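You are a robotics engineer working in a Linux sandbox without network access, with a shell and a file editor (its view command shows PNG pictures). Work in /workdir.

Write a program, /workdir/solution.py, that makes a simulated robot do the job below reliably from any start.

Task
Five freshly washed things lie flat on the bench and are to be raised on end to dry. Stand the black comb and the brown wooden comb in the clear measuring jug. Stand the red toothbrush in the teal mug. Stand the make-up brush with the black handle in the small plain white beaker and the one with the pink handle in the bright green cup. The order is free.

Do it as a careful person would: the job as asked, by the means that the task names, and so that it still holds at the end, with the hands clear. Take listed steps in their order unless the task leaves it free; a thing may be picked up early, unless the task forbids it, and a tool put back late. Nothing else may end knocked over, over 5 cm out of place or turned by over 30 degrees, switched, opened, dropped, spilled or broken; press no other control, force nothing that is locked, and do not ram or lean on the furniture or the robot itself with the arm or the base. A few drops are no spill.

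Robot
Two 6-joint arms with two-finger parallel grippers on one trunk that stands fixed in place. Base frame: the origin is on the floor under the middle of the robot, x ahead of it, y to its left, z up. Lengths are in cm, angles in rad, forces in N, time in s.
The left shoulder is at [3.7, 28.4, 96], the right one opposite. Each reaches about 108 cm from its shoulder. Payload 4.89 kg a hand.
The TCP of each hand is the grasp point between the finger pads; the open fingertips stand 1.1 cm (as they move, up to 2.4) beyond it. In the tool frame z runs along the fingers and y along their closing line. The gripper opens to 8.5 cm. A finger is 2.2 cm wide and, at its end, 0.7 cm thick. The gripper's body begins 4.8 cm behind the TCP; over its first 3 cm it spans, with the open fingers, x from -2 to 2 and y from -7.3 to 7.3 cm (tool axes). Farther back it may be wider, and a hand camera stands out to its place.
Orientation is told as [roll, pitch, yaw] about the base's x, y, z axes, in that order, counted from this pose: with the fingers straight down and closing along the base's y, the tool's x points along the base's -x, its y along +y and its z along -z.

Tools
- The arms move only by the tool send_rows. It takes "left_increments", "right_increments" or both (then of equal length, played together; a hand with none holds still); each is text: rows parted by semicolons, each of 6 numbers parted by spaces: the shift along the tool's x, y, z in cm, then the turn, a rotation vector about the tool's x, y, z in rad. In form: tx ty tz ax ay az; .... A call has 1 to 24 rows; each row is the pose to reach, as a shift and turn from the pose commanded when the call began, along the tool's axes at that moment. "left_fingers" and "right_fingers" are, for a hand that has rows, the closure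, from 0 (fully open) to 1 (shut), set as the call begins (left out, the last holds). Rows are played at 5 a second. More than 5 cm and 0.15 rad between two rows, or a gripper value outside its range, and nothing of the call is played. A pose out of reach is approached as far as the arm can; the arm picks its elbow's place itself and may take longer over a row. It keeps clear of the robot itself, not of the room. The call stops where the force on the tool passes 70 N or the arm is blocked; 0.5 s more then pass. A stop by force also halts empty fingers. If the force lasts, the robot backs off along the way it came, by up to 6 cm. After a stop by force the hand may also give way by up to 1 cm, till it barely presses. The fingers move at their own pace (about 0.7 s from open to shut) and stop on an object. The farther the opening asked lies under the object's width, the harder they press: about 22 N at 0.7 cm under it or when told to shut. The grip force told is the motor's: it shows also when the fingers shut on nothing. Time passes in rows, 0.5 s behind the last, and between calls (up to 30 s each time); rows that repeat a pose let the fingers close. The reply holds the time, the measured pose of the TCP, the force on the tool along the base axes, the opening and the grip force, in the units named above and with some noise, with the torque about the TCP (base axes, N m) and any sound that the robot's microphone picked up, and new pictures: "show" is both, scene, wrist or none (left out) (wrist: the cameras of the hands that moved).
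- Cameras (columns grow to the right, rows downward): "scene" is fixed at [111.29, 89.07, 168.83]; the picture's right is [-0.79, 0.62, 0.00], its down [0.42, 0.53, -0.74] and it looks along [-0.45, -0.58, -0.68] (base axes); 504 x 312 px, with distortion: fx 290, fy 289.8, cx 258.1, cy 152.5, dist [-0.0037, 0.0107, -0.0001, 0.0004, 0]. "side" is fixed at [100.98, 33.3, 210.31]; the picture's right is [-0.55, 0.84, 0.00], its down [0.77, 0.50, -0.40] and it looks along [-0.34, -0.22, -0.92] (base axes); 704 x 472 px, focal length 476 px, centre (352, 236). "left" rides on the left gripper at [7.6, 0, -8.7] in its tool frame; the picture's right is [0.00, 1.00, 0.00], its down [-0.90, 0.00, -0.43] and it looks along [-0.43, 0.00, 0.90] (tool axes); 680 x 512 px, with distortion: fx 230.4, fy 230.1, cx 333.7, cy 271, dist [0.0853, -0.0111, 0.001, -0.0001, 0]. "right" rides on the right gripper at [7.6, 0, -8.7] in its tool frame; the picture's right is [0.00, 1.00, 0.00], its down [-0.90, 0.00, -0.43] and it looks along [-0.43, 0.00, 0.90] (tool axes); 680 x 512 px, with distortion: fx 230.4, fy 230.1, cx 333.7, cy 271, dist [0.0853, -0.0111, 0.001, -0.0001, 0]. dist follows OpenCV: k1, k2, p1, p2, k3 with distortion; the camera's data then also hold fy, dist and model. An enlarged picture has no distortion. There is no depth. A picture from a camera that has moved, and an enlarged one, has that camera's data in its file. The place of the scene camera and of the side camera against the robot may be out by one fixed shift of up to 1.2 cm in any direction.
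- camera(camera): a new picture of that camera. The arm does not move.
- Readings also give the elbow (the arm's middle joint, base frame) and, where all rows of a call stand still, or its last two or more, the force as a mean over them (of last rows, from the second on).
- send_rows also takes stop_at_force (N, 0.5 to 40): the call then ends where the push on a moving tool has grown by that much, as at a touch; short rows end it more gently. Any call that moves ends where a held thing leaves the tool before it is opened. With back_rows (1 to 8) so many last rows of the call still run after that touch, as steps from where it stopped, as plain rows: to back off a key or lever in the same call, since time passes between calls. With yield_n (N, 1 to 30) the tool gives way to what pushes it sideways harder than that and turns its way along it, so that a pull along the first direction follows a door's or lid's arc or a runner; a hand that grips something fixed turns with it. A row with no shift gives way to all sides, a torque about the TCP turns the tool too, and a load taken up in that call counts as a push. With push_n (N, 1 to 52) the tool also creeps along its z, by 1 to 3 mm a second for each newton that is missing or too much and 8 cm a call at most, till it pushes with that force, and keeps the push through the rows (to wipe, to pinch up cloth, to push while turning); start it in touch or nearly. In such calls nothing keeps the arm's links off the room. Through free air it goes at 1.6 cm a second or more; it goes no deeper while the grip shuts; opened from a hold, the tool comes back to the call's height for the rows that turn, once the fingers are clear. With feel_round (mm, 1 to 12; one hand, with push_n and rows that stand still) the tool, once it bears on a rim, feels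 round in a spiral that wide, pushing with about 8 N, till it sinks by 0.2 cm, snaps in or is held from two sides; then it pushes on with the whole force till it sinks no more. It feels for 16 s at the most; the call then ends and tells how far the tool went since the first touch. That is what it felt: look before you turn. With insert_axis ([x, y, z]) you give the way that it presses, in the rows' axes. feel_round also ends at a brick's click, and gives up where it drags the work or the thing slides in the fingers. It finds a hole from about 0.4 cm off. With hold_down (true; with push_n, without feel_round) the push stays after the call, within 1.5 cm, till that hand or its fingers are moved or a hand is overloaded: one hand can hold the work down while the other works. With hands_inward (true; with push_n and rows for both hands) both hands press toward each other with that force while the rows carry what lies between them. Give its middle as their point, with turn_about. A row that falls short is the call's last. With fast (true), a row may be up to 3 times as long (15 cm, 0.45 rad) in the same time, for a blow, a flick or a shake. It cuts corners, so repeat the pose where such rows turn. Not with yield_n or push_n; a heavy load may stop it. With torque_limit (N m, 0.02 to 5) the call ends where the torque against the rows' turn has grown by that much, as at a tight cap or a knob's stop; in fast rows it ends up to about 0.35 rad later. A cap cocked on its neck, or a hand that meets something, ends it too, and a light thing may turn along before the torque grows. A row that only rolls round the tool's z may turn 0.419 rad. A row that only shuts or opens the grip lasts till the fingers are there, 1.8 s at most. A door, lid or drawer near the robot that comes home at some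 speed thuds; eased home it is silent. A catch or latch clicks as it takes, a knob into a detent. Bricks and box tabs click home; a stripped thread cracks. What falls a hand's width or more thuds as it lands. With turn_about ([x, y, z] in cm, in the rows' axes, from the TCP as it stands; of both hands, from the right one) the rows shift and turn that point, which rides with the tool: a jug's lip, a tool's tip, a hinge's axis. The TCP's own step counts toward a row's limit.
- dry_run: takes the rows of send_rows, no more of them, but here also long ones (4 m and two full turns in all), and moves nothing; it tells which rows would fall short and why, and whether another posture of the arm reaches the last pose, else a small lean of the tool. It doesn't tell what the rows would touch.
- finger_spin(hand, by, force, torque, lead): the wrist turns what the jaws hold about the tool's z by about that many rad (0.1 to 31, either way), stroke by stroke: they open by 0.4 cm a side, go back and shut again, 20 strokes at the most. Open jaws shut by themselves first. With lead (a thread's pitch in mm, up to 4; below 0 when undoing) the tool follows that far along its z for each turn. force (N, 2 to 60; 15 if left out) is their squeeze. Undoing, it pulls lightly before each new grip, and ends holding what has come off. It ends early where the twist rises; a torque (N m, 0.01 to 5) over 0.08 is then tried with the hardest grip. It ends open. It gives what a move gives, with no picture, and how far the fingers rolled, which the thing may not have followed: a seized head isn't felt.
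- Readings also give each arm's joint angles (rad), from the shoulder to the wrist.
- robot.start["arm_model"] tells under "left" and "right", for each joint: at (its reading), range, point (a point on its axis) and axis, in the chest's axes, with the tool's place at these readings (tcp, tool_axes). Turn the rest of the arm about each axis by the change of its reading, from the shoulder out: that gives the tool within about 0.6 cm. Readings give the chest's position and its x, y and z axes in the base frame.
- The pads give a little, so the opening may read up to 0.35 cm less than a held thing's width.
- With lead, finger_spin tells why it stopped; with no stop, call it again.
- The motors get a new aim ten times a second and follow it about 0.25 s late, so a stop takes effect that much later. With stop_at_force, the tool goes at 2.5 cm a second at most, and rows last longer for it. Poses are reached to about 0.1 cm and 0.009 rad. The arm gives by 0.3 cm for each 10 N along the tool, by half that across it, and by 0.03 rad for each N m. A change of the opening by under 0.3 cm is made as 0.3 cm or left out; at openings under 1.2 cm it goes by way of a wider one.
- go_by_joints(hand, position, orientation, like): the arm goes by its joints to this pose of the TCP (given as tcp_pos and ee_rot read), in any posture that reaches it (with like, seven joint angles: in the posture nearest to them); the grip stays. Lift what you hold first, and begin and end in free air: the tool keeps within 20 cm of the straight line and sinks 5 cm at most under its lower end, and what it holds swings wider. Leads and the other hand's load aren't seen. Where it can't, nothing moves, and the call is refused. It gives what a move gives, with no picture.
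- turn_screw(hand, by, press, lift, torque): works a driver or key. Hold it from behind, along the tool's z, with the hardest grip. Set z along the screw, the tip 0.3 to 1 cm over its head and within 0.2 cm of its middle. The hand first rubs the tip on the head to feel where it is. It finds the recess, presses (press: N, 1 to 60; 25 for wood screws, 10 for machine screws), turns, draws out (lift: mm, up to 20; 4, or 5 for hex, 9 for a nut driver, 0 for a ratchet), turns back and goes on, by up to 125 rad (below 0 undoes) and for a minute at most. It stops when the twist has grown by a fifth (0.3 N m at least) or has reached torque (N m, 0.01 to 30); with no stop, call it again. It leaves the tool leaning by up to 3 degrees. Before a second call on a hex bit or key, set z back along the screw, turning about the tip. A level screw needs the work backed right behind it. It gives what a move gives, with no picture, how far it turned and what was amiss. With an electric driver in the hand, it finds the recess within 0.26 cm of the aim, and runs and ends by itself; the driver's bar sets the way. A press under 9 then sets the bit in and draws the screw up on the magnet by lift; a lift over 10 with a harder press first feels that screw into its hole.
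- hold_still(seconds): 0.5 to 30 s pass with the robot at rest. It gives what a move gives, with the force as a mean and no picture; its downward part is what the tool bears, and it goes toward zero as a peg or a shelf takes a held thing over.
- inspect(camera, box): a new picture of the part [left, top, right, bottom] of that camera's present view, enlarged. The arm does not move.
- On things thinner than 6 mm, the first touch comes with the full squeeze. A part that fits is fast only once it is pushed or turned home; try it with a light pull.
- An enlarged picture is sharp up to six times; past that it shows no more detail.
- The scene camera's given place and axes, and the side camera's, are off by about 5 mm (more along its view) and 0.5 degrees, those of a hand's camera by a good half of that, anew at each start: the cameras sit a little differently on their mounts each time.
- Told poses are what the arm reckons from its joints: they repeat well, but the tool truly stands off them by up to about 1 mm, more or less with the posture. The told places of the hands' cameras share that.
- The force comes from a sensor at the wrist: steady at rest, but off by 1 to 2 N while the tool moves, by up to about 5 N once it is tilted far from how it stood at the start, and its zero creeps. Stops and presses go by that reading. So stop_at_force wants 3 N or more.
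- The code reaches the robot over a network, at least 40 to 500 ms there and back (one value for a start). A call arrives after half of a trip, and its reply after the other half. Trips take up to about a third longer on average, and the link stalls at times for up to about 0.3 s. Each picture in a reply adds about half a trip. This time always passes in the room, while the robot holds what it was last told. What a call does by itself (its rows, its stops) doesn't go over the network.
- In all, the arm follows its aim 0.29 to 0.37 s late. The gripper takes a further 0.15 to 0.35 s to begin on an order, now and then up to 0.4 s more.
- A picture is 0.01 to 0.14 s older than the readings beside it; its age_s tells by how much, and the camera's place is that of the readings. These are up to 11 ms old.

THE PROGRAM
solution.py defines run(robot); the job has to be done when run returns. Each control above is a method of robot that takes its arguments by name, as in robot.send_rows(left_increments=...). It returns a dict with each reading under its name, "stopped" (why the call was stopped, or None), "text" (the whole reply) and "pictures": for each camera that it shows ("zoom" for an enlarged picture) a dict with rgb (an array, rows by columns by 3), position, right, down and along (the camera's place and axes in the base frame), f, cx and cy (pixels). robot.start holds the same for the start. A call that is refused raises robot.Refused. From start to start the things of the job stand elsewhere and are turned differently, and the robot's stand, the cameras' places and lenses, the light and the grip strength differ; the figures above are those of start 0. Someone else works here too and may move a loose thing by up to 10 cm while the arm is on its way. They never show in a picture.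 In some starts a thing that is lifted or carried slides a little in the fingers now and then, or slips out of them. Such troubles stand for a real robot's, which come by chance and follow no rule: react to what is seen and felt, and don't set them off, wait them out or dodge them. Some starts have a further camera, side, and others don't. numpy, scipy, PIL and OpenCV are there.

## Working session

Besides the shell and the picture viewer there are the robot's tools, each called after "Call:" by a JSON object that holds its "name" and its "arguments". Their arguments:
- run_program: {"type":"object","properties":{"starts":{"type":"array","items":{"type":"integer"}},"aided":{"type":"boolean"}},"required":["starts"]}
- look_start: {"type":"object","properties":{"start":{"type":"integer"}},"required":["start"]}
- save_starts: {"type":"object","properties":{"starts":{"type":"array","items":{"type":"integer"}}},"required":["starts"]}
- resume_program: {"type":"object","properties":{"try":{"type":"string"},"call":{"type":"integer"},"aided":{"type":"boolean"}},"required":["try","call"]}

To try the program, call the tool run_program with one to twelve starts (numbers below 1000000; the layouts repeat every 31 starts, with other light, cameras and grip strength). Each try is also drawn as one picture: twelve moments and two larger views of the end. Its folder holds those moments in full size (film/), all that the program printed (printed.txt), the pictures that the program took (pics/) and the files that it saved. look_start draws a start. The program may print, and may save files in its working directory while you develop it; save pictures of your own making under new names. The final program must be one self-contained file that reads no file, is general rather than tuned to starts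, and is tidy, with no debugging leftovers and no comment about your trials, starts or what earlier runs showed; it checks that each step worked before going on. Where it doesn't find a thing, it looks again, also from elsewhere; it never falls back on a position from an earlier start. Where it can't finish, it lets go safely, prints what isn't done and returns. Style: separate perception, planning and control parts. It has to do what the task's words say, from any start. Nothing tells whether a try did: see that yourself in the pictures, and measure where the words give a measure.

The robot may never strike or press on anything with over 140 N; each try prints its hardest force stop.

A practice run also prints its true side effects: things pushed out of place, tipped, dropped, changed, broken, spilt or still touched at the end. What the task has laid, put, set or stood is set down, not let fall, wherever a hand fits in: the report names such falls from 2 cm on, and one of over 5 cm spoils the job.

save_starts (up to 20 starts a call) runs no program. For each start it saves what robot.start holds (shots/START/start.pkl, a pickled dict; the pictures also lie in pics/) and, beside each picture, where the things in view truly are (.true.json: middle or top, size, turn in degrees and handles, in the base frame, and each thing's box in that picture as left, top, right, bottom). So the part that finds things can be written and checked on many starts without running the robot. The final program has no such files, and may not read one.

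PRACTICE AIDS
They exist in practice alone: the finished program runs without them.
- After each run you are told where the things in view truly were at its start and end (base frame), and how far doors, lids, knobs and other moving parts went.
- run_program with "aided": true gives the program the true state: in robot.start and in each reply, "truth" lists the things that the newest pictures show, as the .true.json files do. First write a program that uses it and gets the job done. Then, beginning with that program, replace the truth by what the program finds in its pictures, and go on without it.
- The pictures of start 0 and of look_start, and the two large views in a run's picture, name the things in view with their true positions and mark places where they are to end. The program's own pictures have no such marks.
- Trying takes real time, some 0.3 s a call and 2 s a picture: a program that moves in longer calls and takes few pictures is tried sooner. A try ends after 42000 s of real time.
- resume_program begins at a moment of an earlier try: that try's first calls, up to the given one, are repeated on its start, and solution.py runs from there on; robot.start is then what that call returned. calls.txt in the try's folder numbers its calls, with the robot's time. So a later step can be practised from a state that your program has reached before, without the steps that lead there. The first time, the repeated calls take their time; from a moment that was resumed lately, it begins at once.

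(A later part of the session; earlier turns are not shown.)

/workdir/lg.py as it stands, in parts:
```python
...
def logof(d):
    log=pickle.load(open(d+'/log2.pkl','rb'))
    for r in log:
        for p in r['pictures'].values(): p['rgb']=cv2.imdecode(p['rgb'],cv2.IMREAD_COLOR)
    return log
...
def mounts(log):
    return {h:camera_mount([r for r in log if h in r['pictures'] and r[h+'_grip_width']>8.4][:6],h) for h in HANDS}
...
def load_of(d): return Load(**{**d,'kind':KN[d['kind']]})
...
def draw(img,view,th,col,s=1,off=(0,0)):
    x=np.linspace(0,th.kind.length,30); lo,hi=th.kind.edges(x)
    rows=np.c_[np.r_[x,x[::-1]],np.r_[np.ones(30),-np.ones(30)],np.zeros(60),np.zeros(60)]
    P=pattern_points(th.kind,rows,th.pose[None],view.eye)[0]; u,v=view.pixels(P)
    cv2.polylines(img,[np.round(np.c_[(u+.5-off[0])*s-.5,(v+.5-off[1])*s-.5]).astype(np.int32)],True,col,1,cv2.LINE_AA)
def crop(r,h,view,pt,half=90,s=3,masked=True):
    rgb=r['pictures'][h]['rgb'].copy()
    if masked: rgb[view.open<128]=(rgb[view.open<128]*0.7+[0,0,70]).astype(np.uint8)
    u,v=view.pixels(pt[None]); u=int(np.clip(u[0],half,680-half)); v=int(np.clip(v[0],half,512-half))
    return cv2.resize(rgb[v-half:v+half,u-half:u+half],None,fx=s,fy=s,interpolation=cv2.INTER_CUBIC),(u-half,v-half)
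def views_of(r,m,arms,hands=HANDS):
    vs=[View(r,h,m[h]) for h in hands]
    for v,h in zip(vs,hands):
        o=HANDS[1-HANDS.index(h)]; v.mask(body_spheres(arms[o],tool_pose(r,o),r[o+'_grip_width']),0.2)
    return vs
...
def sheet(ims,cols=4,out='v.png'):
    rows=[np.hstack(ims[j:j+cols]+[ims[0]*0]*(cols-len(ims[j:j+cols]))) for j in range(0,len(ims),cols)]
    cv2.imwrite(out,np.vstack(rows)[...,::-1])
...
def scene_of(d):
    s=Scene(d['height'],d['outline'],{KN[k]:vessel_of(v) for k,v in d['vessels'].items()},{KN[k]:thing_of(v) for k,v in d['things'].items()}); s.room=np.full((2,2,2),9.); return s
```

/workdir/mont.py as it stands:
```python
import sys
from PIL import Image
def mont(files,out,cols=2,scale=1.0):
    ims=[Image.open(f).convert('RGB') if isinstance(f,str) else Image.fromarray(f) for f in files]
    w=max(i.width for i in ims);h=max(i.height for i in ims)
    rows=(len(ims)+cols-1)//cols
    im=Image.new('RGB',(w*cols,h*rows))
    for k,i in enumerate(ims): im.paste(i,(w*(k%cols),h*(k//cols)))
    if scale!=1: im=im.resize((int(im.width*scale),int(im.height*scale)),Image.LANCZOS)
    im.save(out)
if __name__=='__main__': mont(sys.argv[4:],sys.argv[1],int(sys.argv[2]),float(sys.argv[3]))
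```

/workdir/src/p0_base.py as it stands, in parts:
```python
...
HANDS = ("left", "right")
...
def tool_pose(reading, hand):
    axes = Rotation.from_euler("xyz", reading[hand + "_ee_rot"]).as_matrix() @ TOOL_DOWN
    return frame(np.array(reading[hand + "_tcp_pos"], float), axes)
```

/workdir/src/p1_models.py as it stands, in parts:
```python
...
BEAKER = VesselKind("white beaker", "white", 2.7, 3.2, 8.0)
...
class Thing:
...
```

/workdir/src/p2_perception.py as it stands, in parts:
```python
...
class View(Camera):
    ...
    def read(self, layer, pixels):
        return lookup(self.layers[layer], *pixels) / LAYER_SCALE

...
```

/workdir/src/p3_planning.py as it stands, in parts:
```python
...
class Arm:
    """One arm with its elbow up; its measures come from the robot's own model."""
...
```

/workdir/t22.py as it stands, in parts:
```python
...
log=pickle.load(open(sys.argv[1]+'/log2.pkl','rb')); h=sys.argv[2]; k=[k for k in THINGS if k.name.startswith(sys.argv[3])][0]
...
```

Call:
{"name": "run_program", "arguments": {"starts": [101,103,94], "aided": true}}

```text
start 101: the program ran to its end; ended at 1385 s after 464 calls; force stops 0; side effects: black face brush on the floor; picture: runs/034_start101/film.png
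truly, at the start (base frame, cm): toothbrush middle [72.6, -56.3, 86.7], turned 105.0 degrees; tooth mug top [80.6, -23.3, 86.5], turned -146.0 degrees; comb middle [74.4, 49.2, 86.2], turned -104.0 degrees; bench jug top [72.2, 3.4, 86.4], turned 97.0 degrees; comb middle [61.2, 45.6, 86.2], turned 94.0 degrees; make-up brush middle [86.3, -6.0, 87.0], turned -86.0 degrees; rinse beaker top [62.8, 20.8, 86.5], turned 4.0 degrees; make-up brush middle [91.2, -6.0, 87.0], turned -95.0 degrees; soda cup top [67.6, -13.2, 86.5], turned -36.0 degrees; rinsing beaker middle [62.8, 20.8, 90.0], turned 4.0 degrees; weighing cup middle [67.6, -13.2, 89.8], turned -36.0 degrees; bench jug middle [72.0, 4.8, 93.2], turned 97.0 degrees; tooth mug middle [80.6, -23.3, 91.0], turned -146.0 degrees; ultraviolet steriliser box start button middle [87.8, 25.9, 91.2], slid to -0.0 (shut 0.0, open 0.3)
truly, at the end (base frame, cm): toothbrush middle [82.8, -22.8, 95.5], turned 15.0 degrees; tooth mug top [80.6, -23.3, 86.5], turned -146.0 degrees; comb middle [76.2, 3.5, 95.8], turned -178.0 degrees; bench jug top [72.3, 3.3, 86.4], turned 98.0 degrees; comb middle [77.1, 3.3, 98.3], turned -177.0 degrees; make-up brush middle [57.5, 13.0, 1.0], turned -124.0 degrees; rinse beaker top [64.4, 22.4, 86.5], turned 10.0 degrees; make-up brush middle [70.4, -12.4, 93.9], turned 11.0 degrees; soda cup top [67.7, -13.2, 86.5], turned -36.0 degrees
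truly, parts that move: ultraviolet steriliser box start button slides from 0 (shut) to 3 (open) mm: -0 at the start, -0 to -0 on the way, -0 at the end; brush washer switch slides from 0 (shut) to 18 (open) mm: 0 at the start, 0 to 0 on the way, 0 at the end; brush washer pad turns from 0 (shut) to 360 (open) degrees: 0 at the start, 0 to 0 on the way, 0 at the end; electric toothbrush power button slides from 0 (shut) to 3 (open) mm: -0 at the start, -0 to -0 on the way, -0 at the end; ultraviolet steriliser box lid turns from 0 (shut) to 100 (open) degrees: -0 at the start, -0 to -0 on the way, -0 at the end; straightener arm turns from 0 (shut) to 9 (open) degrees: 9 at the start, 9 to 9 on the way, 9 at the end; hair straightener heat slider slides from 0 (shut) to 24 (open) mm: 0 at the start, 0 to 0 on the way, 0 at the end; nail lamp tray slides from 0 (shut) to 100 (open) mm: 0 at the start, 0 to 0 on the way, 0 at the end
survey 86.25 [0.71, 0.75, 0.71, 0.53] [('black m', 0.71, 0), ('pink ma', 0.78, 0), ('red too', 0.81, 0), ('black c', 0.79, 0), ('brown c', 0.92, 0)]
  probe [ 66. -41.] 86.04
FAULT black m wrong
black m t-0.03
Setback: dropped on purpose. Looking at the bench again.
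survey 86.04 [0.74, 0.67, 0.67, 0.55] [('pink ma', 0.8, 0), ('red too', 0.82, 0), ('black c', 0.77, 0), ('brown c', 0.9, 0)]
  fallen black make-up brush (0.58, array([ 71.4, -12.2,  91.5]), array([0.35, 0.07, 0.94]))
  sight 0.58 0.0
  sight 0.58 0.0
black m t+9.45 h0.00 0.0 v0.75 0.1 v0.73 0.1
Setback: it does not show in its vessel. Looking at the bench again.
survey 86.04 [0.74, 0.73, 0.66, 0.54] [('pink ma', 0.8, 0), ('red too', 0.82, 0), ('black c', 0.76, 0), ('brown c', 0.9, 0)]
  fallen black make-up brush False
pink ma t-0.02 h0.85 0.5 v0.69 0.0 v0.72 0.0 st 0.63
red too t-0.02 h0.80 0.2 v0.79 0.1 v0.79 0.1 st 0.39
black c t+0.02
Setback: it slipped out of the fingers. Looking at the bench again.
survey 86.04 [0.68, 0.69, 0.67, 0.54] [('pink ma', 0.43, 1), ('red too', 0.67, 1), ('black c', 0.76, 0), ('brown c', 0.9, 0)]
  fallen black make-up brush False
black c t+0.02
Setback: it slipped out of the fingers. Looking at the bench again.
survey 86.04 [0.67, 0.66, 0.67, 0.54] [('pink ma', 0.42, 1), ('red too', 0.67, 1), ('black c', 0.75, 0), ('brown c', 0.9, 0)]
  fallen black make-up brush False
brown c t+0.01
Setback: it slipped out of the fingers. Looking at the bench again.
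survey 86.04 [0.7, 0.67, 0.67, 0.53] [('pink ma', 0.45, 1), ('red too', 0.59, 1), ('black c', 0.75, 0), ('brown c', 0.9, 0)]
  fallen black make-up brush False
brown c t+0.01 h0.70 0.6 v0.34 0.2 v0.34 0.1 st 0.63
black c t+0.01 h0.68 0.3 v0.30 0.1 v0.33 0.0
Setback: it does not show in its vessel. Looking at the bench again.
survey 86.04 [0.69, 0.67, 0.66, 0.5] [('pink ma', 0.44, 1), ('red too', 0.68, 1), ('brown c', 0.33, 1)]
  fallen black make-up brush False
  fallen black comb (0.65, array([76.3,  3.2, 95.9]), array([ 0.16, -0.  ,  0.99]))
Not done: the black make-up brush is not seen standing in the white beaker.

start 103: the program ran to its end; ended at 717 s after 229 calls; force stops 0; side effects: none; picture: runs/034_start103/film.png
truly, at the start (base frame, cm): toothbrush middle [69.7, -45.2, 86.7], turned -119.0 degrees; tooth mug top [57.1, -25.9, 86.5], turned -14.0 degrees; comb middle [66.4, 51.7, 86.2], turned 85.0 degrees; bench jug top [70.2, 12.7, 86.4], turned -1.0 degrees; comb middle [56.4, 48.4, 86.2], turned -87.0 degrees; make-up brush middle [81.3, -6.0, 87.0], turned -86.0 degrees; rinse beaker top [55.8, 20.8, 86.5], turned 107.0 degrees; make-up brush middle [86.2, -6.0, 87.0], turned -95.0 degrees; soda cup top [68.0, -6.6, 86.5], turned -156.0 degrees; tooth mug middle [57.1, -25.9, 91.0], turned -14.0 degrees; rinsing beaker middle [55.8, 20.8, 90.0], turned 107.0 degrees; bench jug middle [71.7, 12.7, 93.2], turned -1.0 degrees; weighing cup middle [68.0, -6.6, 89.8], turned -156.0 degrees; ultraviolet steriliser box start button middle [82.8, 25.9, 91.2], slid to -0.0 (shut 0.0, open 0.3); ultraviolet steriliser box lid middle [84.9, 39.0, 91.7], turned to -0.0 degrees (shut 0.0, open 100.0); ultraviolet steriliser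 box middle [85.0, 36.6, 88.5], turned -90.0 degrees
truly, at the end (base frame, cm): toothbrush middle [56.4, -23.8, 94.5], turned 93.0 degrees; tooth mug top [57.1, -25.9, 86.5], turned -14.0 degrees; comb middle [72.3, 9.0, 95.8], turned 123.0 degrees; bench jug top [70.2, 12.7, 86.4], turned -1.0 degrees; comb middle [72.6, 16.8, 98.2], turned -120.0 degrees; make-up brush middle [56.7, 21.8, 93.3], turned 37.0 degrees; rinse beaker top [55.8, 20.8, 86.5], turned 107.0 degrees; make-up brush middle [70.5, -5.2, 93.9], turned 24.0 degrees; soda cup top [68.1, -6.5, 86.5], turned -156.0 degrees; toothbrush head middle [88.8, -73.0, 104.9], turned -90.0 degrees; electric toothbrush power button middle [87.4, -73.0, 96.5], slid to -0.0 (shut 0.0, open 0.3); gel nail swatch middle [82.0, 58.8, 86.5], turned -96.0 degrees; tooth mug middle [57.1, -25.9, 91.0], turned -14.0 degrees
truly, parts that move: ultraviolet steriliser box start button slides from 0 (shut) to 3 (open) mm: -0 at the start, -0 to -0 on the way, -0 at the end; ultraviolet steriliser box lid turns from 0 (shut) to 100 (open) degrees: -0 at the start, -0 to -0 on the way, -0 at the end; electric toothbrush power button slides from 0 (shut) to 3 (open) mm: -0 at the start, -0 to -0 on the way, -0 at the end; brush washer switch slides from 0 (shut) to 18 (open) mm: 0 at the start, 0 to 0 on the way, 0 at the end; wax warmer dial turns from 0 (shut) to 180 (open) degrees: 0 at the start, 0 to 0 on the way, 0 at the end; ultrasonic cleaner lid turns from 0 (shut) to 105 (open) degrees: -0 at the start, -0 to -0 on the way, -0 at the end; ultrasonic cleaner start button slides from 0 (shut) to 3 (open) mm: -0 at the start, -0 to -0 on the way, -0 at the end; brush washer pad turns from 0 (shut) to 360 (open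) degrees: 0 at the start, 0 to 0 on the way, 0 at the end
survey 86.25 [0.75, 0.74, 0.5, 0.53] [('black m', 0.73, 0), ('pink ma', 0.8, 0), ('red too', 0.86, 0), ('black c', 0.89, 0), ('brown c', 0.95, 0)]
  probe [ 60. -41.] 86.01
FAULT black m wrong
black m t-0.07
Setback: dropped on purpose. Looking at the bench again.
survey 86.01 [0.72, 0.7, 0.5, 0.57] [('pink ma', 0.83, 0), ('red too', 0.84, 0), ('black c', 0.88, 0), ('brown c', 0.96, 0)]
  fallen black make-up brush (0.6, array([71.6, -5.4, 91.5]), array([0.3 , 0.13, 0.95]))
  sight 0.6 0.0
  sight 0.6 0.0
black m t+9.55 h0.54 4.7 h0.71 0.1 v0.79 0.2 v0.80 0.2 st 0.74
pink ma t-0.08 h0.86 0.5 v0.71 0.0 v0.72 0.0 st 0.59
FAULT red too own
red too t-0.03
Setback: dropped on purpose. Looking at the bench again.
survey 86.01 [0.7, 0.7, 0.43, 0.56] [('black m', 0.61, 1), ('pink ma', 0.43, 1), ('black c', 0.88, 0), ('brown c', 0.96, 0)]
  fallen red toothbrush (0.59, array([ 56.7, -24. ,  94.6]), array([0.03, 0.45, 0.89]))
black c t+0.06 h0.52 0.0 v0.28 0.3 v0.36 0.2 st 0.54
brown c t+0.03 h0.74 0.1 v0.23 0.1 v0.23 0.2 st 0.45
survey 86.01 [0.7, 0.68, 0.43, 0.46] [('black m', 0.64, 1), ('pink ma', 0.42, 1), ('red too', 0.57, 1), ('black c', 0.45, 1), ('brown c', 0.63, 1)]
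All five things are seen standing in their vessels.

start 94: the program ran to its end; ended at 910 s after 280 calls; force stops 0; side effects: none; picture: runs/034_start94/film.png
truly, at the start (base frame, cm): toothbrush middle [83.5, -50.8, 86.7], turned 64.0 degrees; tooth mug top [85.1, -31.5, 86.5], turned -30.0 degrees; comb middle [83.9, 49.8, 86.2], turned -92.0 degrees; bench jug top [71.7, 16.0, 86.4], turned 163.0 degrees; comb middle [69.0, 41.0, 86.2], turned -60.0 degrees; make-up brush middle [91.3, -11.0, 87.0], turned -86.0 degrees; rinse beaker top [78.6, -4.4, 86.5], turned -144.0 degrees; make-up brush middle [96.2, -11.0, 87.0], turned -95.0 degrees; soda cup top [71.2, -29.2, 86.5], turned -101.0 degrees; bench jug middle [70.3, 16.4, 93.2], turned 163.0 degrees; weighing cup middle [71.2, -29.2, 89.8], turned -101.0 degrees; tooth mug middle [85.1, -31.5, 91.0], turned -30.0 degrees; rinsing beaker middle [78.6, -4.4, 90.0], turned -144.0 degrees
truly, at the end (base frame, cm): toothbrush middle [86.7, -29.9, 95.5], turned 45.0 degrees; tooth mug top [85.1, -31.5, 86.5], turned -30.0 degrees; comb middle [71.8, 15.0, 94.4], turned 81.0 degrees; bench jug top [71.8, 15.9, 86.4], turned 162.0 degrees; comb middle [74.1, 17.1, 96.6], turned -136.0 degrees; make-up brush middle [80.1, -3.8, 93.4], turned 59.0 degrees; rinse beaker top [78.6, -4.4, 86.5], turned -144.0 degrees; make-up brush middle [73.0, -29.0, 92.6], turned -1.0 degrees; soda cup top [71.2, -29.2, 86.5], turned -101.0 degrees
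truly, parts that move: ultraviolet steriliser box start button slides from 0 (shut) to 3 (open) mm: -0 at the start, -0 to -0 on the way, -0 at the end; brush washer pad turns from 0 (shut) to 360 (open) degrees: 0 at the start, 0 to 0 on the way, 0 at the end; brush washer switch slides from 0 (shut) to 18 (open) mm: 0 at the start, 0 to 0 on the way, 0 at the end; electric toothbrush power button slides from 0 (shut) to 3 (open) mm: -0 at the start, -0 to -0 on the way, -0 at the end; ultraviolet steriliser box lid turns from 0 (shut) to 100 (open) degrees: -0 at the start, -0 to -0 on the way, -0 at the end; wax warmer dial turns from 0 (shut) to 180 (open) degrees: 0 at the start, 0 to 0 on the way, 0 at the end; straightener arm turns from 0 (shut) to 9 (open) degrees: 9 at the start, 9 to 9 on the way, 9 at the end; ultrasonic cleaner start button slides from 0 (shut) to 3 (open) mm: -0 at the start, -0 to -0 on the way, -0 at the end
survey 86.0 [0.66, 0.69, 0.68, 0.5] [('black m', 0.73, 0), ('pink ma', 0.8, 0), ('red too', 0.84, 0), ('black c', 0.8, 0), ('brown c', 0.9, 0)]
  probe [ 75. -44.] 86.12
FAULT black m wrong
black m t-0.02
Setback: dropped on purpose. Looking at the bench again.
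survey 86.12 [0.53, 0.69, 0.71, 0.5] [('pink ma', 0.79, 0), ('red too', 0.79, 0), ('black c', 0.77, 0), ('brown c', 0.9, 0)]
  fallen black make-up brush (0.46, array([ 86.1, -30.6,  93.6]), array([0.24, 0.29, 0.93]))
  sight 0.46 0.0
  sight 0.46 0.0
black m t+10.47 h0.00 0.0 v0.74 0.0 v0.71 0.1 st 0.68
pink ma t+0.00 h0.84 0.3 v0.81 0.1 v0.78 0.1 st 0.67
red too t+0.01 h0.94 0.4 v0.81 0.0 v0.77 0.1 st 0.31
black c t-0.09 h0.00 0.0 v0.40 0.2 v0.30 0.1 st 0.55
FAULT brown c rim
brown c t-0.07
Setback: dropped on purpose. Looking at the bench again.
survey 86.12 [0.57, 0.65, 0.61, 0.41] [('black m', 0.68, 1), ('pink ma', 0.75, 1), ('red too', 0.58, 1), ('black c', 0.53, 1)]
  fallen brown comb (0.82, array([84. , 27.2, 90.3]), array([0.8 , 0.51, 0.31]))
  plan brown comb left [13.5   0.    0.    3.14] False 8
  crowded way left 7.1 9.0
  crowded way left 7.3 9.0
brown c t+3.56 t-0.07 h0.73 0.1 v0.27 0.2 v0.28 0.2 st 0.58
survey 86.12 [0.57, 0.65, 0.62, 0.36] [('black m', 0.68, 1), ('pink ma', 0.75, 1), ('red too', 0.59, 1), ('black c', 0.49, 1), ('brown c', 0.71, 1)]
All five things are seen standing in their vessels.
```

```bash
cd /workdir; cat lg.py; cat devlog.py; cat t22.py; ls runs/034_start101/pics | head -80
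```

```text
import pickle,glob,cv2,numpy as np,sys,time
from mont import mont
for f in('p0_base','p1_models','p2_perception','p3_planning'): exec(open(f'/workdir/src/{f}.py').read())
KN={k.name:k for k in THINGS+VESSELS}
def logof(d):
    log=pickle.load(open(d+'/log2.pkl','rb'))
    for r in log:
        for p in r['pictures'].values(): p['rgb']=cv2.imdecode(p['rgb'],cv2.IMREAD_COLOR)
    return log
def notes(log,*tags): return [(r,t,n) for r in log for t,n in r.get('notes',[]) if not tags or t in tags]
def mounts(log):
    return {h:camera_mount([r for r in log if h in r['pictures'] and r[h+'_grip_width']>8.4][:6],h) for h in HANDS}
def thing_of(d): return Thing(**{**d,'kind':KN[d['kind']]})
def vessel_of(d):
    d=dict(d)
    if 'handle' in d: h=d.pop('handle'); d['handles']=(h,) if 'jug' in d['kind'] else ()
    return Vessel(**{**d,'kind':KN[d['kind']]})
def tves(x): return Vessel(TV[x['name']],np.r_[x['top'][:2],86.0],(np.radians(x['yaw']),) if 'jug' in x['name'] else ())
def true_thing(r,kind,near=None):
    nm={'comb':'comb','brush':'make-up brush','toothbrush':'toothbrush'}[kind.name.split()[-1]]
    c=[x for x in r.get('truth',[]) if x['name']==nm and 'size' in x and abs(x['size'][0]-kind.length)<1.5]
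    if near is not None: c.sort(key=lambda x:np.linalg.norm(x['centre']-near))
    return c[0] if c else None
def load_of(d): return Load(**{**d,'kind':KN[d['kind']]})
def tpose(x,kind):
    yaw=np.radians(x['yaw'])+(np.pi if kind.flat else 0); t=np.radians(x.get('tilt',0))
    return x['centre'],yaw,t
def draw(img,view,th,col,s=1,off=(0,0)):
    x=np.linspace(0,th.kind.length,30); lo,hi=th.kind.edges(x)
    rows=np.c_[np.r_[x,x[::-1]],np.r_[np.ones(30),-np.ones(30)],np.zeros(60),np.zeros(60)]
    P=pattern_points(th.kind,rows,th.pose[None],view.eye)[0]; u,v=view.pixels(P)
    cv2.polylines(img,[np.round(np.c_[(u+.5-off[0])*s-.5,(v+.5-off[1])*s-.5]).astype(np.int32)],True,col,1,cv2.LINE_AA)
def crop(r,h,view,pt,half=90,s=3,masked=True):
    rgb=r['pictures'][h]['rgb'].copy()
    if masked: rgb[view.open<128]=(rgb[view.open<128]*0.7+[0,0,70]).astype(np.uint8)
    u,v=view.pixels(pt[None]); u=int(np.clip(u[0],half,680-half)); v=int(np.clip(v[0],half,512-half))
    return cv2.resize(rgb[v-half:v+half,u-half:u+half],None,fx=s,fy=s,interpolation=cv2.INTER_CUBIC),(u-half,v-half)
def views_of(r,m,arms,hands=HANDS):
    vs=[View(r,h,m[h]) for h in hands]
    for v,h in zip(vs,hands):
        o=HANDS[1-HANDS.index(h)]; v.mask(body_spheres(arms[o],tool_pose(r,o),r[o+'_grip_width']),0.2)
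    return vs
def true_axis(x,kind):
    yaw=np.radians(x['yaw'])+(np.pi if kind.flat else 0); t=np.radians(x.get('tilt',0))
    return heading(yaw)*np.cos(t)+UP*np.sin(t)
def foot_err(th,x):
    if not x: return -1
    a=true_axis(x,th.kind); b=a*[-1,-1,1]
    return min(np.linalg.norm(th.point(0)-(np.array(x['centre'])-q*th.kind.length/2)) for q in ((a,b) if th.kind.flat else (a,)))
def sheet(ims,cols=4,out='v.png'):
    rows=[np.hstack(ims[j:j+cols]+[ims[0]*0]*(cols-len(ims[j:j+cols]))) for j in range(0,len(ims),cols)]
    cv2.imwrite(out,np.vstack(rows)[...,::-1])
TV={'bench jug':JUG,'rinse beaker':BEAKER,'tooth mug':MUG,'soda cup':CUP}
def first_survey(d):
    """views of the first sweep, true vessels"""
    if glob.glob(d+'/log2.pkl'): log=logof(d)
    else: log=pickle.load(open(d+'/log.pkl','rb'))
    m=mounts(log); sw=[i for i,r in enumerate(log) if len(r['pictures'])==2 and i][:5]
    if 'truth' not in log[0]:
        lay=int(d.split('start')[1])%31; tr=[x for f in glob.glob(f'/workdir/shots/{lay}/pics/*.true.json') for x in (lambda j:j if isinstance(j,list) else j.get('things',[]))(__import__('json').load(open(f)))]
    else: tr=[x for r in log[:sw[-1]+1] for x in r['truth']]
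    ves={TV[x['name']]:tves(x) for x in tr if 'top' in x and x['name'] in TV}
    return [View(log[j],h,m[h]) for j in sw for h in HANDS],ves,[(log[j],h) for j in sw for h in HANDS]
def scene_of(d):
    s=Scene(d['height'],d['outline'],{KN[k]:vessel_of(v) for k,v in d['vessels'].items()},{KN[k]:thing_of(v) for k,v in d['things'].items()}); s.room=np.full((2,2,2),9.); return s
# appended to the development build: records the replies, and strips the truth from what the program sees
import pickle as _pickle
_LOG=[]
def _plain(v):
    if isinstance(v,(ThingKind,VesselKind)): return v.name
    if isinstance(v,(Thing,Vessel,Scene,Load)): return {k:_plain(x) for k,x in v.__dict__.items() if k not in('room','put')}
    if isinstance(v,dict): return {_plain(k):_plain(x) for k,x in v.items()}
    return v
def note(tag,**kw): _LOG[-1].setdefault('notes',[]).append((tag,_plain(kw)))
class _Spy:
    def __init__(s,r): s.r=r; s.start=r.start; s.Refused=r.Refused; _LOG.append(dict(r.start))
    def __getattr__(s,n):
        def f(**kw):
            out=getattr(s.r,n)(**kw); rec=dict(out); rec['call']=(n,{k:v for k,v in kw.items() if 'increments' not in k}); _LOG.append(rec); return out
        return f
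_run=run
def run(robot):
    try: _run(_Spy(robot))
    finally:
        import cv2
        for r in _LOG:
            r['pictures']={k:{**p,'rgb':cv2.imencode('.png',p['rgb'])[1]} for k,p in (r.get('pictures') or {}).items() if k in('left','right','zoom')}
        _pickle.dump(_LOG,open('log2.pkl','wb'))
exec(open('/workdir/lg.py').read())
# calls of one hand in a range: pose, pad height, width, force, truth of a kind
log=pickle.load(open(sys.argv[1]+'/log2.pkl','rb')); h=sys.argv[2]; k=[k for k in THINGS if k.name.startswith(sys.argv[3])][0]
for i in range(int(sys.argv[4]),int(sys.argv[5])):
    r=log[i]; T=tool_pose(r,h); x=true_thing(r,k,T[:3,3]); w=r[h+'_grip_width']
    print(i,round(r['time']),np.round(T[:3,3],1),np.round(r[h+'_ee_rot'],2),'pad %.2f'%lowest_pad(T,min(w,8.5)),'w',w,'F',r[h+'_ft_force'],(r['stopped'] or '')[:30] or '',{a:b for a,b in r['call'][1].items() if a!='show'} or '',(x['centre'],x['yaw'],x['tilt']) if x and r['pictures'] else '',[t for t,n in r.get('notes',[])] or '')
000_left.json
000_left.png
000_right.json
000_right.png
000_scene.json
000_scene.png
000_side.json
000_side.png
002_left.json
002_left.png
002_right.json
002_right.png
005_left.json
005_left.png
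005_right.json
005_right.png
008_left.json
008_left.png
008_right.json
008_right.png
011_left.json
011_left.png
011_right.json
011_right.png
013_left.json
013_left.png
013_right.json
013_right.png
031_right.json
031_right.png
035_right.json
035_right.png
060_left.json
060_left.png
060_right.json
060_right.png
063_left.json
063_left.png
063_right.json
063_right.png
065_left.json
065_left.png
065_right.json
065_right.png
068_left.json
068_left.png
068_right.json
068_right.png
070_left.json
070_left.png
070_right.json
070_right.png
075_right.json
075_right.png
077_left.json
077_left.png
080_right.json
080_right.png
089_right.json
089_right.png
092_right.json
092_right.png
105_left.json
105_left.png
105_right.json
105_right.png
107_left.json
107_left.png
107_right.json
107_right.png
115_left.json
115_left.png
115_right.json
115_right.png
125_left.json
125_left.png
125_right.json
125_right.png
127_left.json
127_left.png
```

View /workdir/runs/034_start101/film.png

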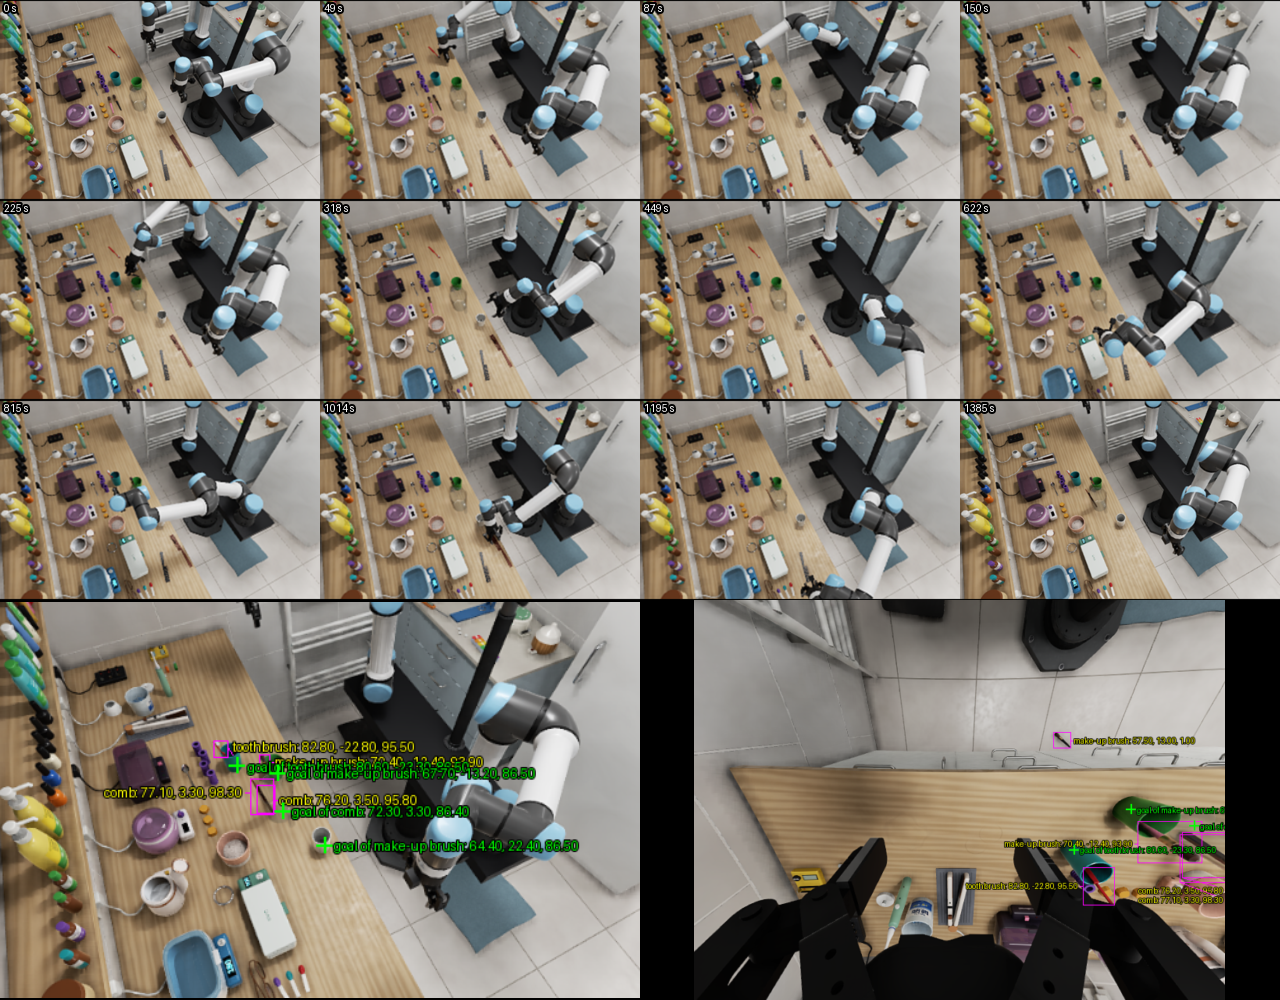

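```bash
cd /workdir && python3 t22.py runs/034_start101 right 'black m' 88 120 | cut -c1-220; python3 t22.py runs/034_start101 left 'black m' 88 120 | cut -c1-220 | head -5
cat > t74.py <<'E'
exec(open('/workdir/lg.py').read())
d=sys.argv[1]; log=logof(d); m=mounts(log); arms={h:Arm(log[0],h) for h in HANDS}
ims=[]
for i in map(int,sys.argv[2:]):
    r=log[i]; n=[n for t,n in r['notes'] if t=='look'][0]
    hs=n['hands']; vs=views_of(r,m,arms,hs)
    ld=n['load'] and load_of(n['load'])
    for v,h in zip(vs,hs):
        th=Thing(ld.kind,tool_pose(r,ld.hand)@ld.hold) if ld else None
        pt=th.middle if th else scene_of(n['scene']).vessels[BEAKER].mouth
        im,off=crop(r,h,v,pt,110,2)
        if th: draw(im,v,th,(0,255,0),2,off)
        ims.append(im)
sheet(ims,2 if len(ims)<5 else 3)
E
python3 t74.py runs/034_start101 105 107 115
```

```text
88 261 [ 59.7  17.6 106.8] [ 0.01 -0.79  0.78] pad 104.39 w 3.88 F [-1.4, 1.5, -0.8]    
89 264 [ 59.7  17.6 106.8] [ 0.01 -0.79  0.78] pad 104.39 w 3.88 F [-1.4, 1.6, -1.0]    
90 266 [ 59.7  17.6 112.1] [ 0.01 -0.79  0.78] pad 109.69 w 3.88 F [-1.4, 1.5, -1.2]    
91 270 [ 57.4 -20.2 117.2] [ 0.14 -0.37  0.4 ] pad 114.31 w 3.88 F [-0.5, 0.8, -0.6]    
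92 273 [ 55.  -58.  122.1] [0.   0.01 0.  ] pad 119.78 w 3.88 F [0.2, 0.1, 0.2]    
93 276 [ 55.  -58.  122.1] [0.   0.01 0.  ] pad 120.96 w 8.53 F [0.1, 0.1, 0.3]  {'right_fingers': 0.0}  
94 280 [ 68.1 -62.  120. ] [-0.  0.  0.] pad 118.91 w 8.53 F [-0.1, 0.5, 0.4]    
95 281 [ 68.1 -62.  120. ] [-0.  0.  0.] pad 118.91 w 8.53 F [-0.5, 0.2, 0.5]   ([91.2, -6.0, 87.0], -95.0, 9) ['sweep']
96 284 [ 67.9 -36.  120. ] [-0.  0.  0.] pad 118.91 w 8.53 F [-0.2, -0.6, 0.4]    
97 285 [ 67.9 -36.  120. ] [-0.  0.  0.] pad 118.92 w 8.53 F [0.0, -0.6, 0.1]   ([91.2, -6.0, 87.0], -95.0, 9) ['sweep']
98 288 [ 68.  -10.  120.2] [ 0. -0. -0.] pad 119.04 w 8.53 F [0.1, -0.3, 0.1]    
99 289 [ 68.  -10.  120.1] [ 0. -0. -0.] pad 119.03 w 8.53 F [0.0, -0.2, 0.4]   ([91.2, -6.0, 87.0], -95.0, 9) ['sweep']
100 294 [ 86.  -11.  115.9] [-0.4  -0.    1.57] pad 112.96 w 8.53 F [-0.8, 0.8, 0.4]    
101 294 [ 86.  -11.  115.9] [-0.4  -0.    1.57] pad 112.96 w 8.53 F [-1.0, 0.8, 0.3]   ([91.2, -6.0, 87.0], -95.0, 9) ['sweep']
102 298 [ 89.  -48.  115.9] [-0.35 -0.    1.57] pad 113.18 w 8.53 F [-0.2, 1.4, -0.1]    
103 299 [ 89.  -48.  115.9] [-0.35 -0.    1.58] pad 113.18 w 8.53 F [0.0, 1.3, -0.1]   ([91.2, -6.0, 87.0], -95.0, 9) ['sweep']
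104 304 [ 54.9 -57.8 122. ] [ 0.  0. -0.] pad 120.86 w 8.53 F [0.4, 0.1, 0.0]    
105 318 [ 54.9 -57.8 122. ] [ 0.  0. -0.] pad 120.84 w 8.53 F [0.4, 0.1, 0.3]    
106 319 [ 55.  -57.8 122. ] [ 0.  0. -0.] pad 120.84 w 8.53 F [0.5, 0.0, 0.2]   ([91.2, -6.0, 87.0], -95.0, 9) ['look']
107 323 [ 55.  -57.8 122. ] [ 0.  0. -0.] pad 120.84 w 8.53 F [0.5, 0.5, 0.2]    
108 324 [ 55.  -57.8 122. ] [ 0.  0. -0.] pad 120.84 w 8.53 F [0.4, 0.5, 0.1]   ([91.2, -6.0, 87.0], -95.0, 9) ['look']
109 327 [ 59.7 -21.  115.3] [ 0.24 -0.24  0.94] pad 112.91 w 8.53 F [-0.4, -0.3, 0.0]    
110 331 [ 64.1  16.  108.8] [-0.12 -0.65  1.95] pad 106.80 w 8.53 F [-0.3, -0.7, -0.2]    
111 332 [ 64.1  16.  108.8] [-0.12 -0.65  1.95] pad 106.80 w 8.53 F [-0.7, -0.7, 0.0]   ([91.2, -6.0, 87.0], -95.0, 9) ['look']
112 339 [ 64.1  16.  108.8] [-0.12 -0.65  1.95] pad 106.80 w 8.53 F [-0.6, -1.0, -0.4]    
113 342 [ 64.1  16.  108.8] [-0.12 -0.65  1.95] pad 106.79 w 8.53 F [-1.1, -0.9, -0.5]    
114 344 [ 64.1  16.  112. ] [-0.12 -0.65  1.95] pad 110.01 w 8.53 F [-0.9, -0.4, -0.7]    
115 347 [ 59.6 -21.  117. ] [ 0.24 -0.24  0.95] pad 114.57 w 8.53 F [-0.1, 0.0, -0.1]    
116 351 [ 54.9 -57.9 122.1] [-0. -0.  0.] pad 120.99 w 8.53 F [-0.1, 0.5, 0.3]    
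117 354 [ 69.3 -74.2 105.7] [ 0.24 -0.62 -0.74] pad 103.20 w 8.53 F [-1.4, 1.8, 0.0]    
118 355 [ 69.3 -74.2 105.7] [ 0.24 -0.62 -0.74] pad 103.22 w 8.53 F [-1.4, 1.8, 0.1]   ([91.2, -6.0, 87.0], -95.0, 9) ['look']
119 359 [ 76.9 -65.3 100.8] [-0.47  0.04  0.33] pad 97.49 w 8.53 F [-0.3, 0.3, 1.1]    
88 261 [ 62.3  38.4 112. ] [-0.91  0.03  0.55] pad 107.36 w 8.53 F [-2.7, 1.6, -0.7]    
89 264 [ 55.   58.  121.9] [-0.  0.  0.] pad 120.75 w 8.53 F [0.2, -0.2, -0.1]    
90 266 [ 55.   58.  121.9] [-0.  0.  0.] pad 120.76 w 8.53 F [0.3, -0.2, -0.2]    
91 270 [ 55.   58.  121.9] [-0.  0.  0.] pad 120.76 w 8.53 F [0.2, -0.2, -0.1]    
92 273 [ 55.   58.  121.9] [-0.  0.  0.] pad 120.75 w 8.53 F [-0.2, -0.1, 0.1]    Traceback (most recent call last):
  File "/workdir/t74.py", line 5, in <module>
    r=log[i]; n=[n for t,n in r['notes'] if t=='look'][0]
                              ~^^^^^^^^^
KeyError: 'notes'
```

```bash
cd /workdir && python3 t22.py runs/034_start101 right 'black m' 56 89 | cut -c1-220
```

```text
56 172 [ 63.7 -16.2 109. ] [ 0.11 -0.66  0.16] pad 106.97 w 8.53 F [-0.7, 1.5, -1.1]   ([69.4, -12.7, 92.7], 15.0, 49) ['look']
57 176 [ 77.4 -17.  107.5] [ 0.52 -0.44  1.16] pad 103.91 w 8.53 F [-0.9, -0.8, -0.1]    
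58 177 [ 77.4 -17.  107.5] [ 0.52 -0.44  1.16] pad 103.91 w 8.53 F [-1.0, -0.6, 0.2]   ([69.4, -12.7, 92.7], 15.0, 49) ['look']
59 183 [ 77.4 -17.  111.9] [ 0.52 -0.44  1.16] pad 108.37 w 8.53 F [-0.5, -1.0, 0.3]    
60 188 [ 55.1 -58.1 121.8] [ 0.01 -0.    0.  ] pad 120.66 w 8.53 F [0.1, 0.3, 0.6]    
61 189 [ 55.2 -58.  121.8] [ 0.01 -0.    0.  ] pad 120.66 w 8.53 F [0.0, 0.3, 0.3]    
62 194 [ 55.2 -58.  121.8] [ 0.01 -0.    0.  ] pad 120.66 w 8.53 F [-0.1, 0.2, 0.3]    
63 199 [ 55.2 -58.1 121.8] [ 0.01 -0.    0.  ] pad 119.50 w 3.92 F [0.2, 0.1, 0.2]  {'right_fingers': np.float64(0.5411764705882353)}  
64 204 [ 67.6 -13.  105.4] [-0.   -0.58  0.22] pad 102.86 w 3.92 F [-0.9, 1.5, -0.6]    
65 204 [ 67.6 -13.1 105.4] [-0.   -0.58  0.22] pad 102.87 w 3.92 F [-1.0, 1.8, -0.7]   ([69.4, -12.7, 92.7], 15.0, 49) ['look']
66 207 [ 70.4 -12.4 101.3] [-0.   -0.58  0.22] pad 98.75 w 3.92 F [-1.0, 1.6, 0.1]    
67 209 [ 72.6 -12.   99. ] [-0.   -0.58  0.22] pad 96.47 w 3.92 F [-1.1, 1.3, -0.1]  {'stop_at_force': 7.0}  
68 210 [ 72.6 -12.   99. ] [-0.   -0.58  0.22] pad 96.47 w 3.92 F [-1.3, 1.5, -0.2]   ([69.4, -12.7, 92.7], 15.0, 49) ['look']
69 212 [ 72.5 -11.9  98.5] [-0.   -0.58  0.22] pad 96.02 w 3.92 F [-1.0, 1.4, 0.3]    
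70 215 [ 72.5 -11.9  98. ] [ 0.   -0.59  0.21] pad 95.45 w 3.92 F [-1.1, 1.5, 0.0]  {'stop_at_force': 4.0}  
71 218 [ 72.5 -11.9  98. ] [ 0.   -0.59  0.2 ] pad 95.32 w 2.16 F [-0.8, 1.2, 0.1]  {'right_fingers': 1.0}  
72 220 [ 72.5 -11.9  99.4] [ 0.   -0.59  0.2 ] pad 96.81 w 2.16 F [-1.1, 1.5, -0.9]  {'stop_at_force': 7.0}  
73 224 [ 72.5 -11.9 107.9] [ 0.   -0.59  0.2 ] pad 105.30 w 2.16 F [-0.9, 1.6, -1.4]  {'stop_at_force': 7.0}  
74 226 [ 72.5 -11.9 110.9] [ 0.   -0.59  0.2 ] pad 108.29 w 2.16 F [-1.0, 1.8, -0.9]    
75 230 [ 72.5 -11.9 110.9] [ 0.   -0.59  0.2 ] pad 108.28 w 2.16 F [-0.9, 2.0, -0.9]    
76 234 [ 67.7   6.  119. ] [ 0.03 -0.67  0.52] pad 116.36 w 2.16 F [-1.4, 1.1, -0.7]    
77 237 [ 63.7  21.4 110.5] [-0.   -0.79  0.78] pad 107.97 w 2.16 F [-1.4, 1.7, -0.7]    
78 238 [ 63.7  21.4 110.5] [-0.   -0.79  0.78] pad 107.99 w 2.16 F [-1.5, 1.7, -0.5]   ([62.3, 19.8, 104.7], 49.0, 61) ['look']
79 242 [ 63.7  21.4 106. ] [-0.   -0.79  0.79] pad 103.46 w 2.16 F [-1.5, 1.3, -0.6]  {'stop_at_force': 7.0}  
80 243 [ 63.7  21.4 106. ] [-0.   -0.79  0.79] pad 103.47 w 2.16 F [-1.6, 1.1, -0.7]   ([62.3, 19.8, 100.1], 50.0, 61) ['look']
81 247 [ 63.6  21.4 101.3] [ 0.01 -0.79  0.78] pad 98.81 w 2.16 F [-1.2, 1.5, -0.5]  {'stop_at_force': 7.0}  
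82 248 [ 64.2  22.  101. ] [-0.   -0.79  0.79] pad 98.47 w 2.16 F [-1.8, 0.8, -0.6]  {'stop_at_force': 7.0}  
83 251 [ 64.2  22.  100.5] [-0.   -0.79  0.79] pad 98.00 w 2.16 F [-1.2, 1.0, -0.8]  {'stop_at_force': 4.0}  
84 253 [ 64.2  22.  100.5] [ 0.01 -0.78  0.78] pad 98.10 w 3.88 F [-1.4, 0.9, -0.7]  {'right_fingers': 0.5411764705882353}  
85 256 [ 63.   20.8 102.2] [ 0.01 -0.78  0.78] pad 99.83 w 3.88 F [-1.1, 1.5, -1.1]    
86 258 [ 59.7  17.6 106.8] [ 0.01 -0.78  0.78] pad 104.40 w 3.88 F [-1.2, 1.3, -0.8]    
87 259 [ 59.7  17.6 106.8] [ 0.01 -0.78  0.78] pad 104.39 w 3.88 F [-1.5, 1.4, -1.0]   ([91.2, -6.0, 87.0], -95.0, 9) ['look']
88 261 [ 59.7  17.6 106.8] [ 0.01 -0.79  0.78] pad 104.39 w 3.88 F [-1.4, 1.5, -0.8]    
```

```bash
cd /workdir && python3 t74.py runs/034_start101 78 80
```

```text
(no output)
```

View /workdir/v.png

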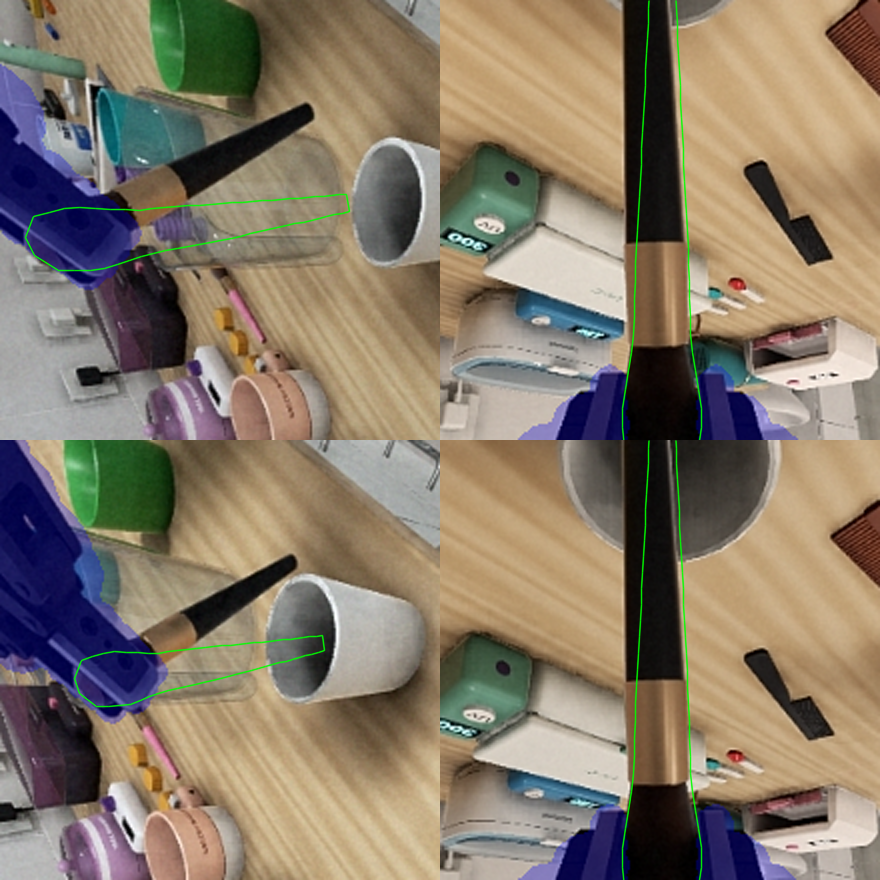

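```bash
cd /workdir && cat t13.py; ls -d runs/*/log2.pkl | wc -l; ls -d runs/*/log2.pkl | cut -d/ -f2 | tr '\n' ' '; cat ed.py
```

```text
exec(open('/workdir/lg.py').read())
if __name__=='__main__':
  for d in sys.argv[1:]:
    log=logof(d); m=mounts(log); arms={h:Arm(log[0],h) for h in HANDS}; out=[]
    for i,r in enumerate(log):
      for t,n in r.get('notes',[]):
        if t=='look' and n['load'] and len(n['hands'])==2:
            L=load_of(n['load']); tool=tool_pose(r,L.hand); th=Thing(L.kind,tool@L.hold); x=true_thing(r,L.kind,th.middle)
            ves=[vessel_of(x) for x in n['scene']['vessels'].values()]; vs=views_of(r,m,arms); t0=time.time()
            fit=refit_held(vs,L,tool,ves)
            out.append('%d %s e%.1f>%.1f s%.2f'%(i,L.kind.name[:7].replace(' ',''),foot_err(th,x),foot_err(fit,x),fit.score))
    print(d,' | '.join(out),time.time()-t0)
100
006_start0 007_start0 008_start1 008_start2 008_start3 008_start4 008_start5 008_start6 009_start0 009_start1 010_start21 010_start5 010_start6 010_start9 011_start16 011_start20 011_start22 012_start64 012_start65 012_start66 012_start69 012_start70 012_start72 012_start73 012_start74 015_start73 015_start75 015_start76 015_start77 015_start79 015_start80 015_start81 015_start86 015_start87 016_start62 016_start63 016_start85 016_start88 016_start89 016_start90 016_start91 016_start92 017_start100 017_start93 017_start94 017_start95 017_start96 017_start97 017_start98 017_start99 018_start101 018_start102 018_start103 018_start104 018_start105 018_start106 018_start107 018_start108 018_start97 021_start109 021_start113 021_start114 021_start115 021_start119 021_start133 021_start137 021_start138 021_start97 024_start1006 024_start164 024_start168 024_start173 024_start179 024_start181 024_start182 026_start1012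 027_start1012 027_start195 027_start199 027_start200 027_start210 027_start212 029_start1018 030_start210 030_start94 030_start96 030_start98 030_start99 031_start94 031_start96 031_start98 032_start93 032_start94 032_start95 033_start101 033_start103 033_start94 034_start101 034_start103 034_start94 class Ed:
    def __init__(s,p): s.p=f'/workdir/src/{p}.py'; s.s=open(s.p).read()
    def rep(s,a,b):
        assert s.s.count(a)==1,(s.s.count(a),a); s.s=s.s.replace(a,b); return s
    def between(s,a,b,new):
        i=s.s.index(a); j=s.s.index(b,i) if b else len(s.s); s.s=s.s[:i]+new+s.s[j:]; return s
    def __enter__(s): return s
    def __exit__(s,t,*a):
        if t is None: open(s.p,'w').write(s.s)
```

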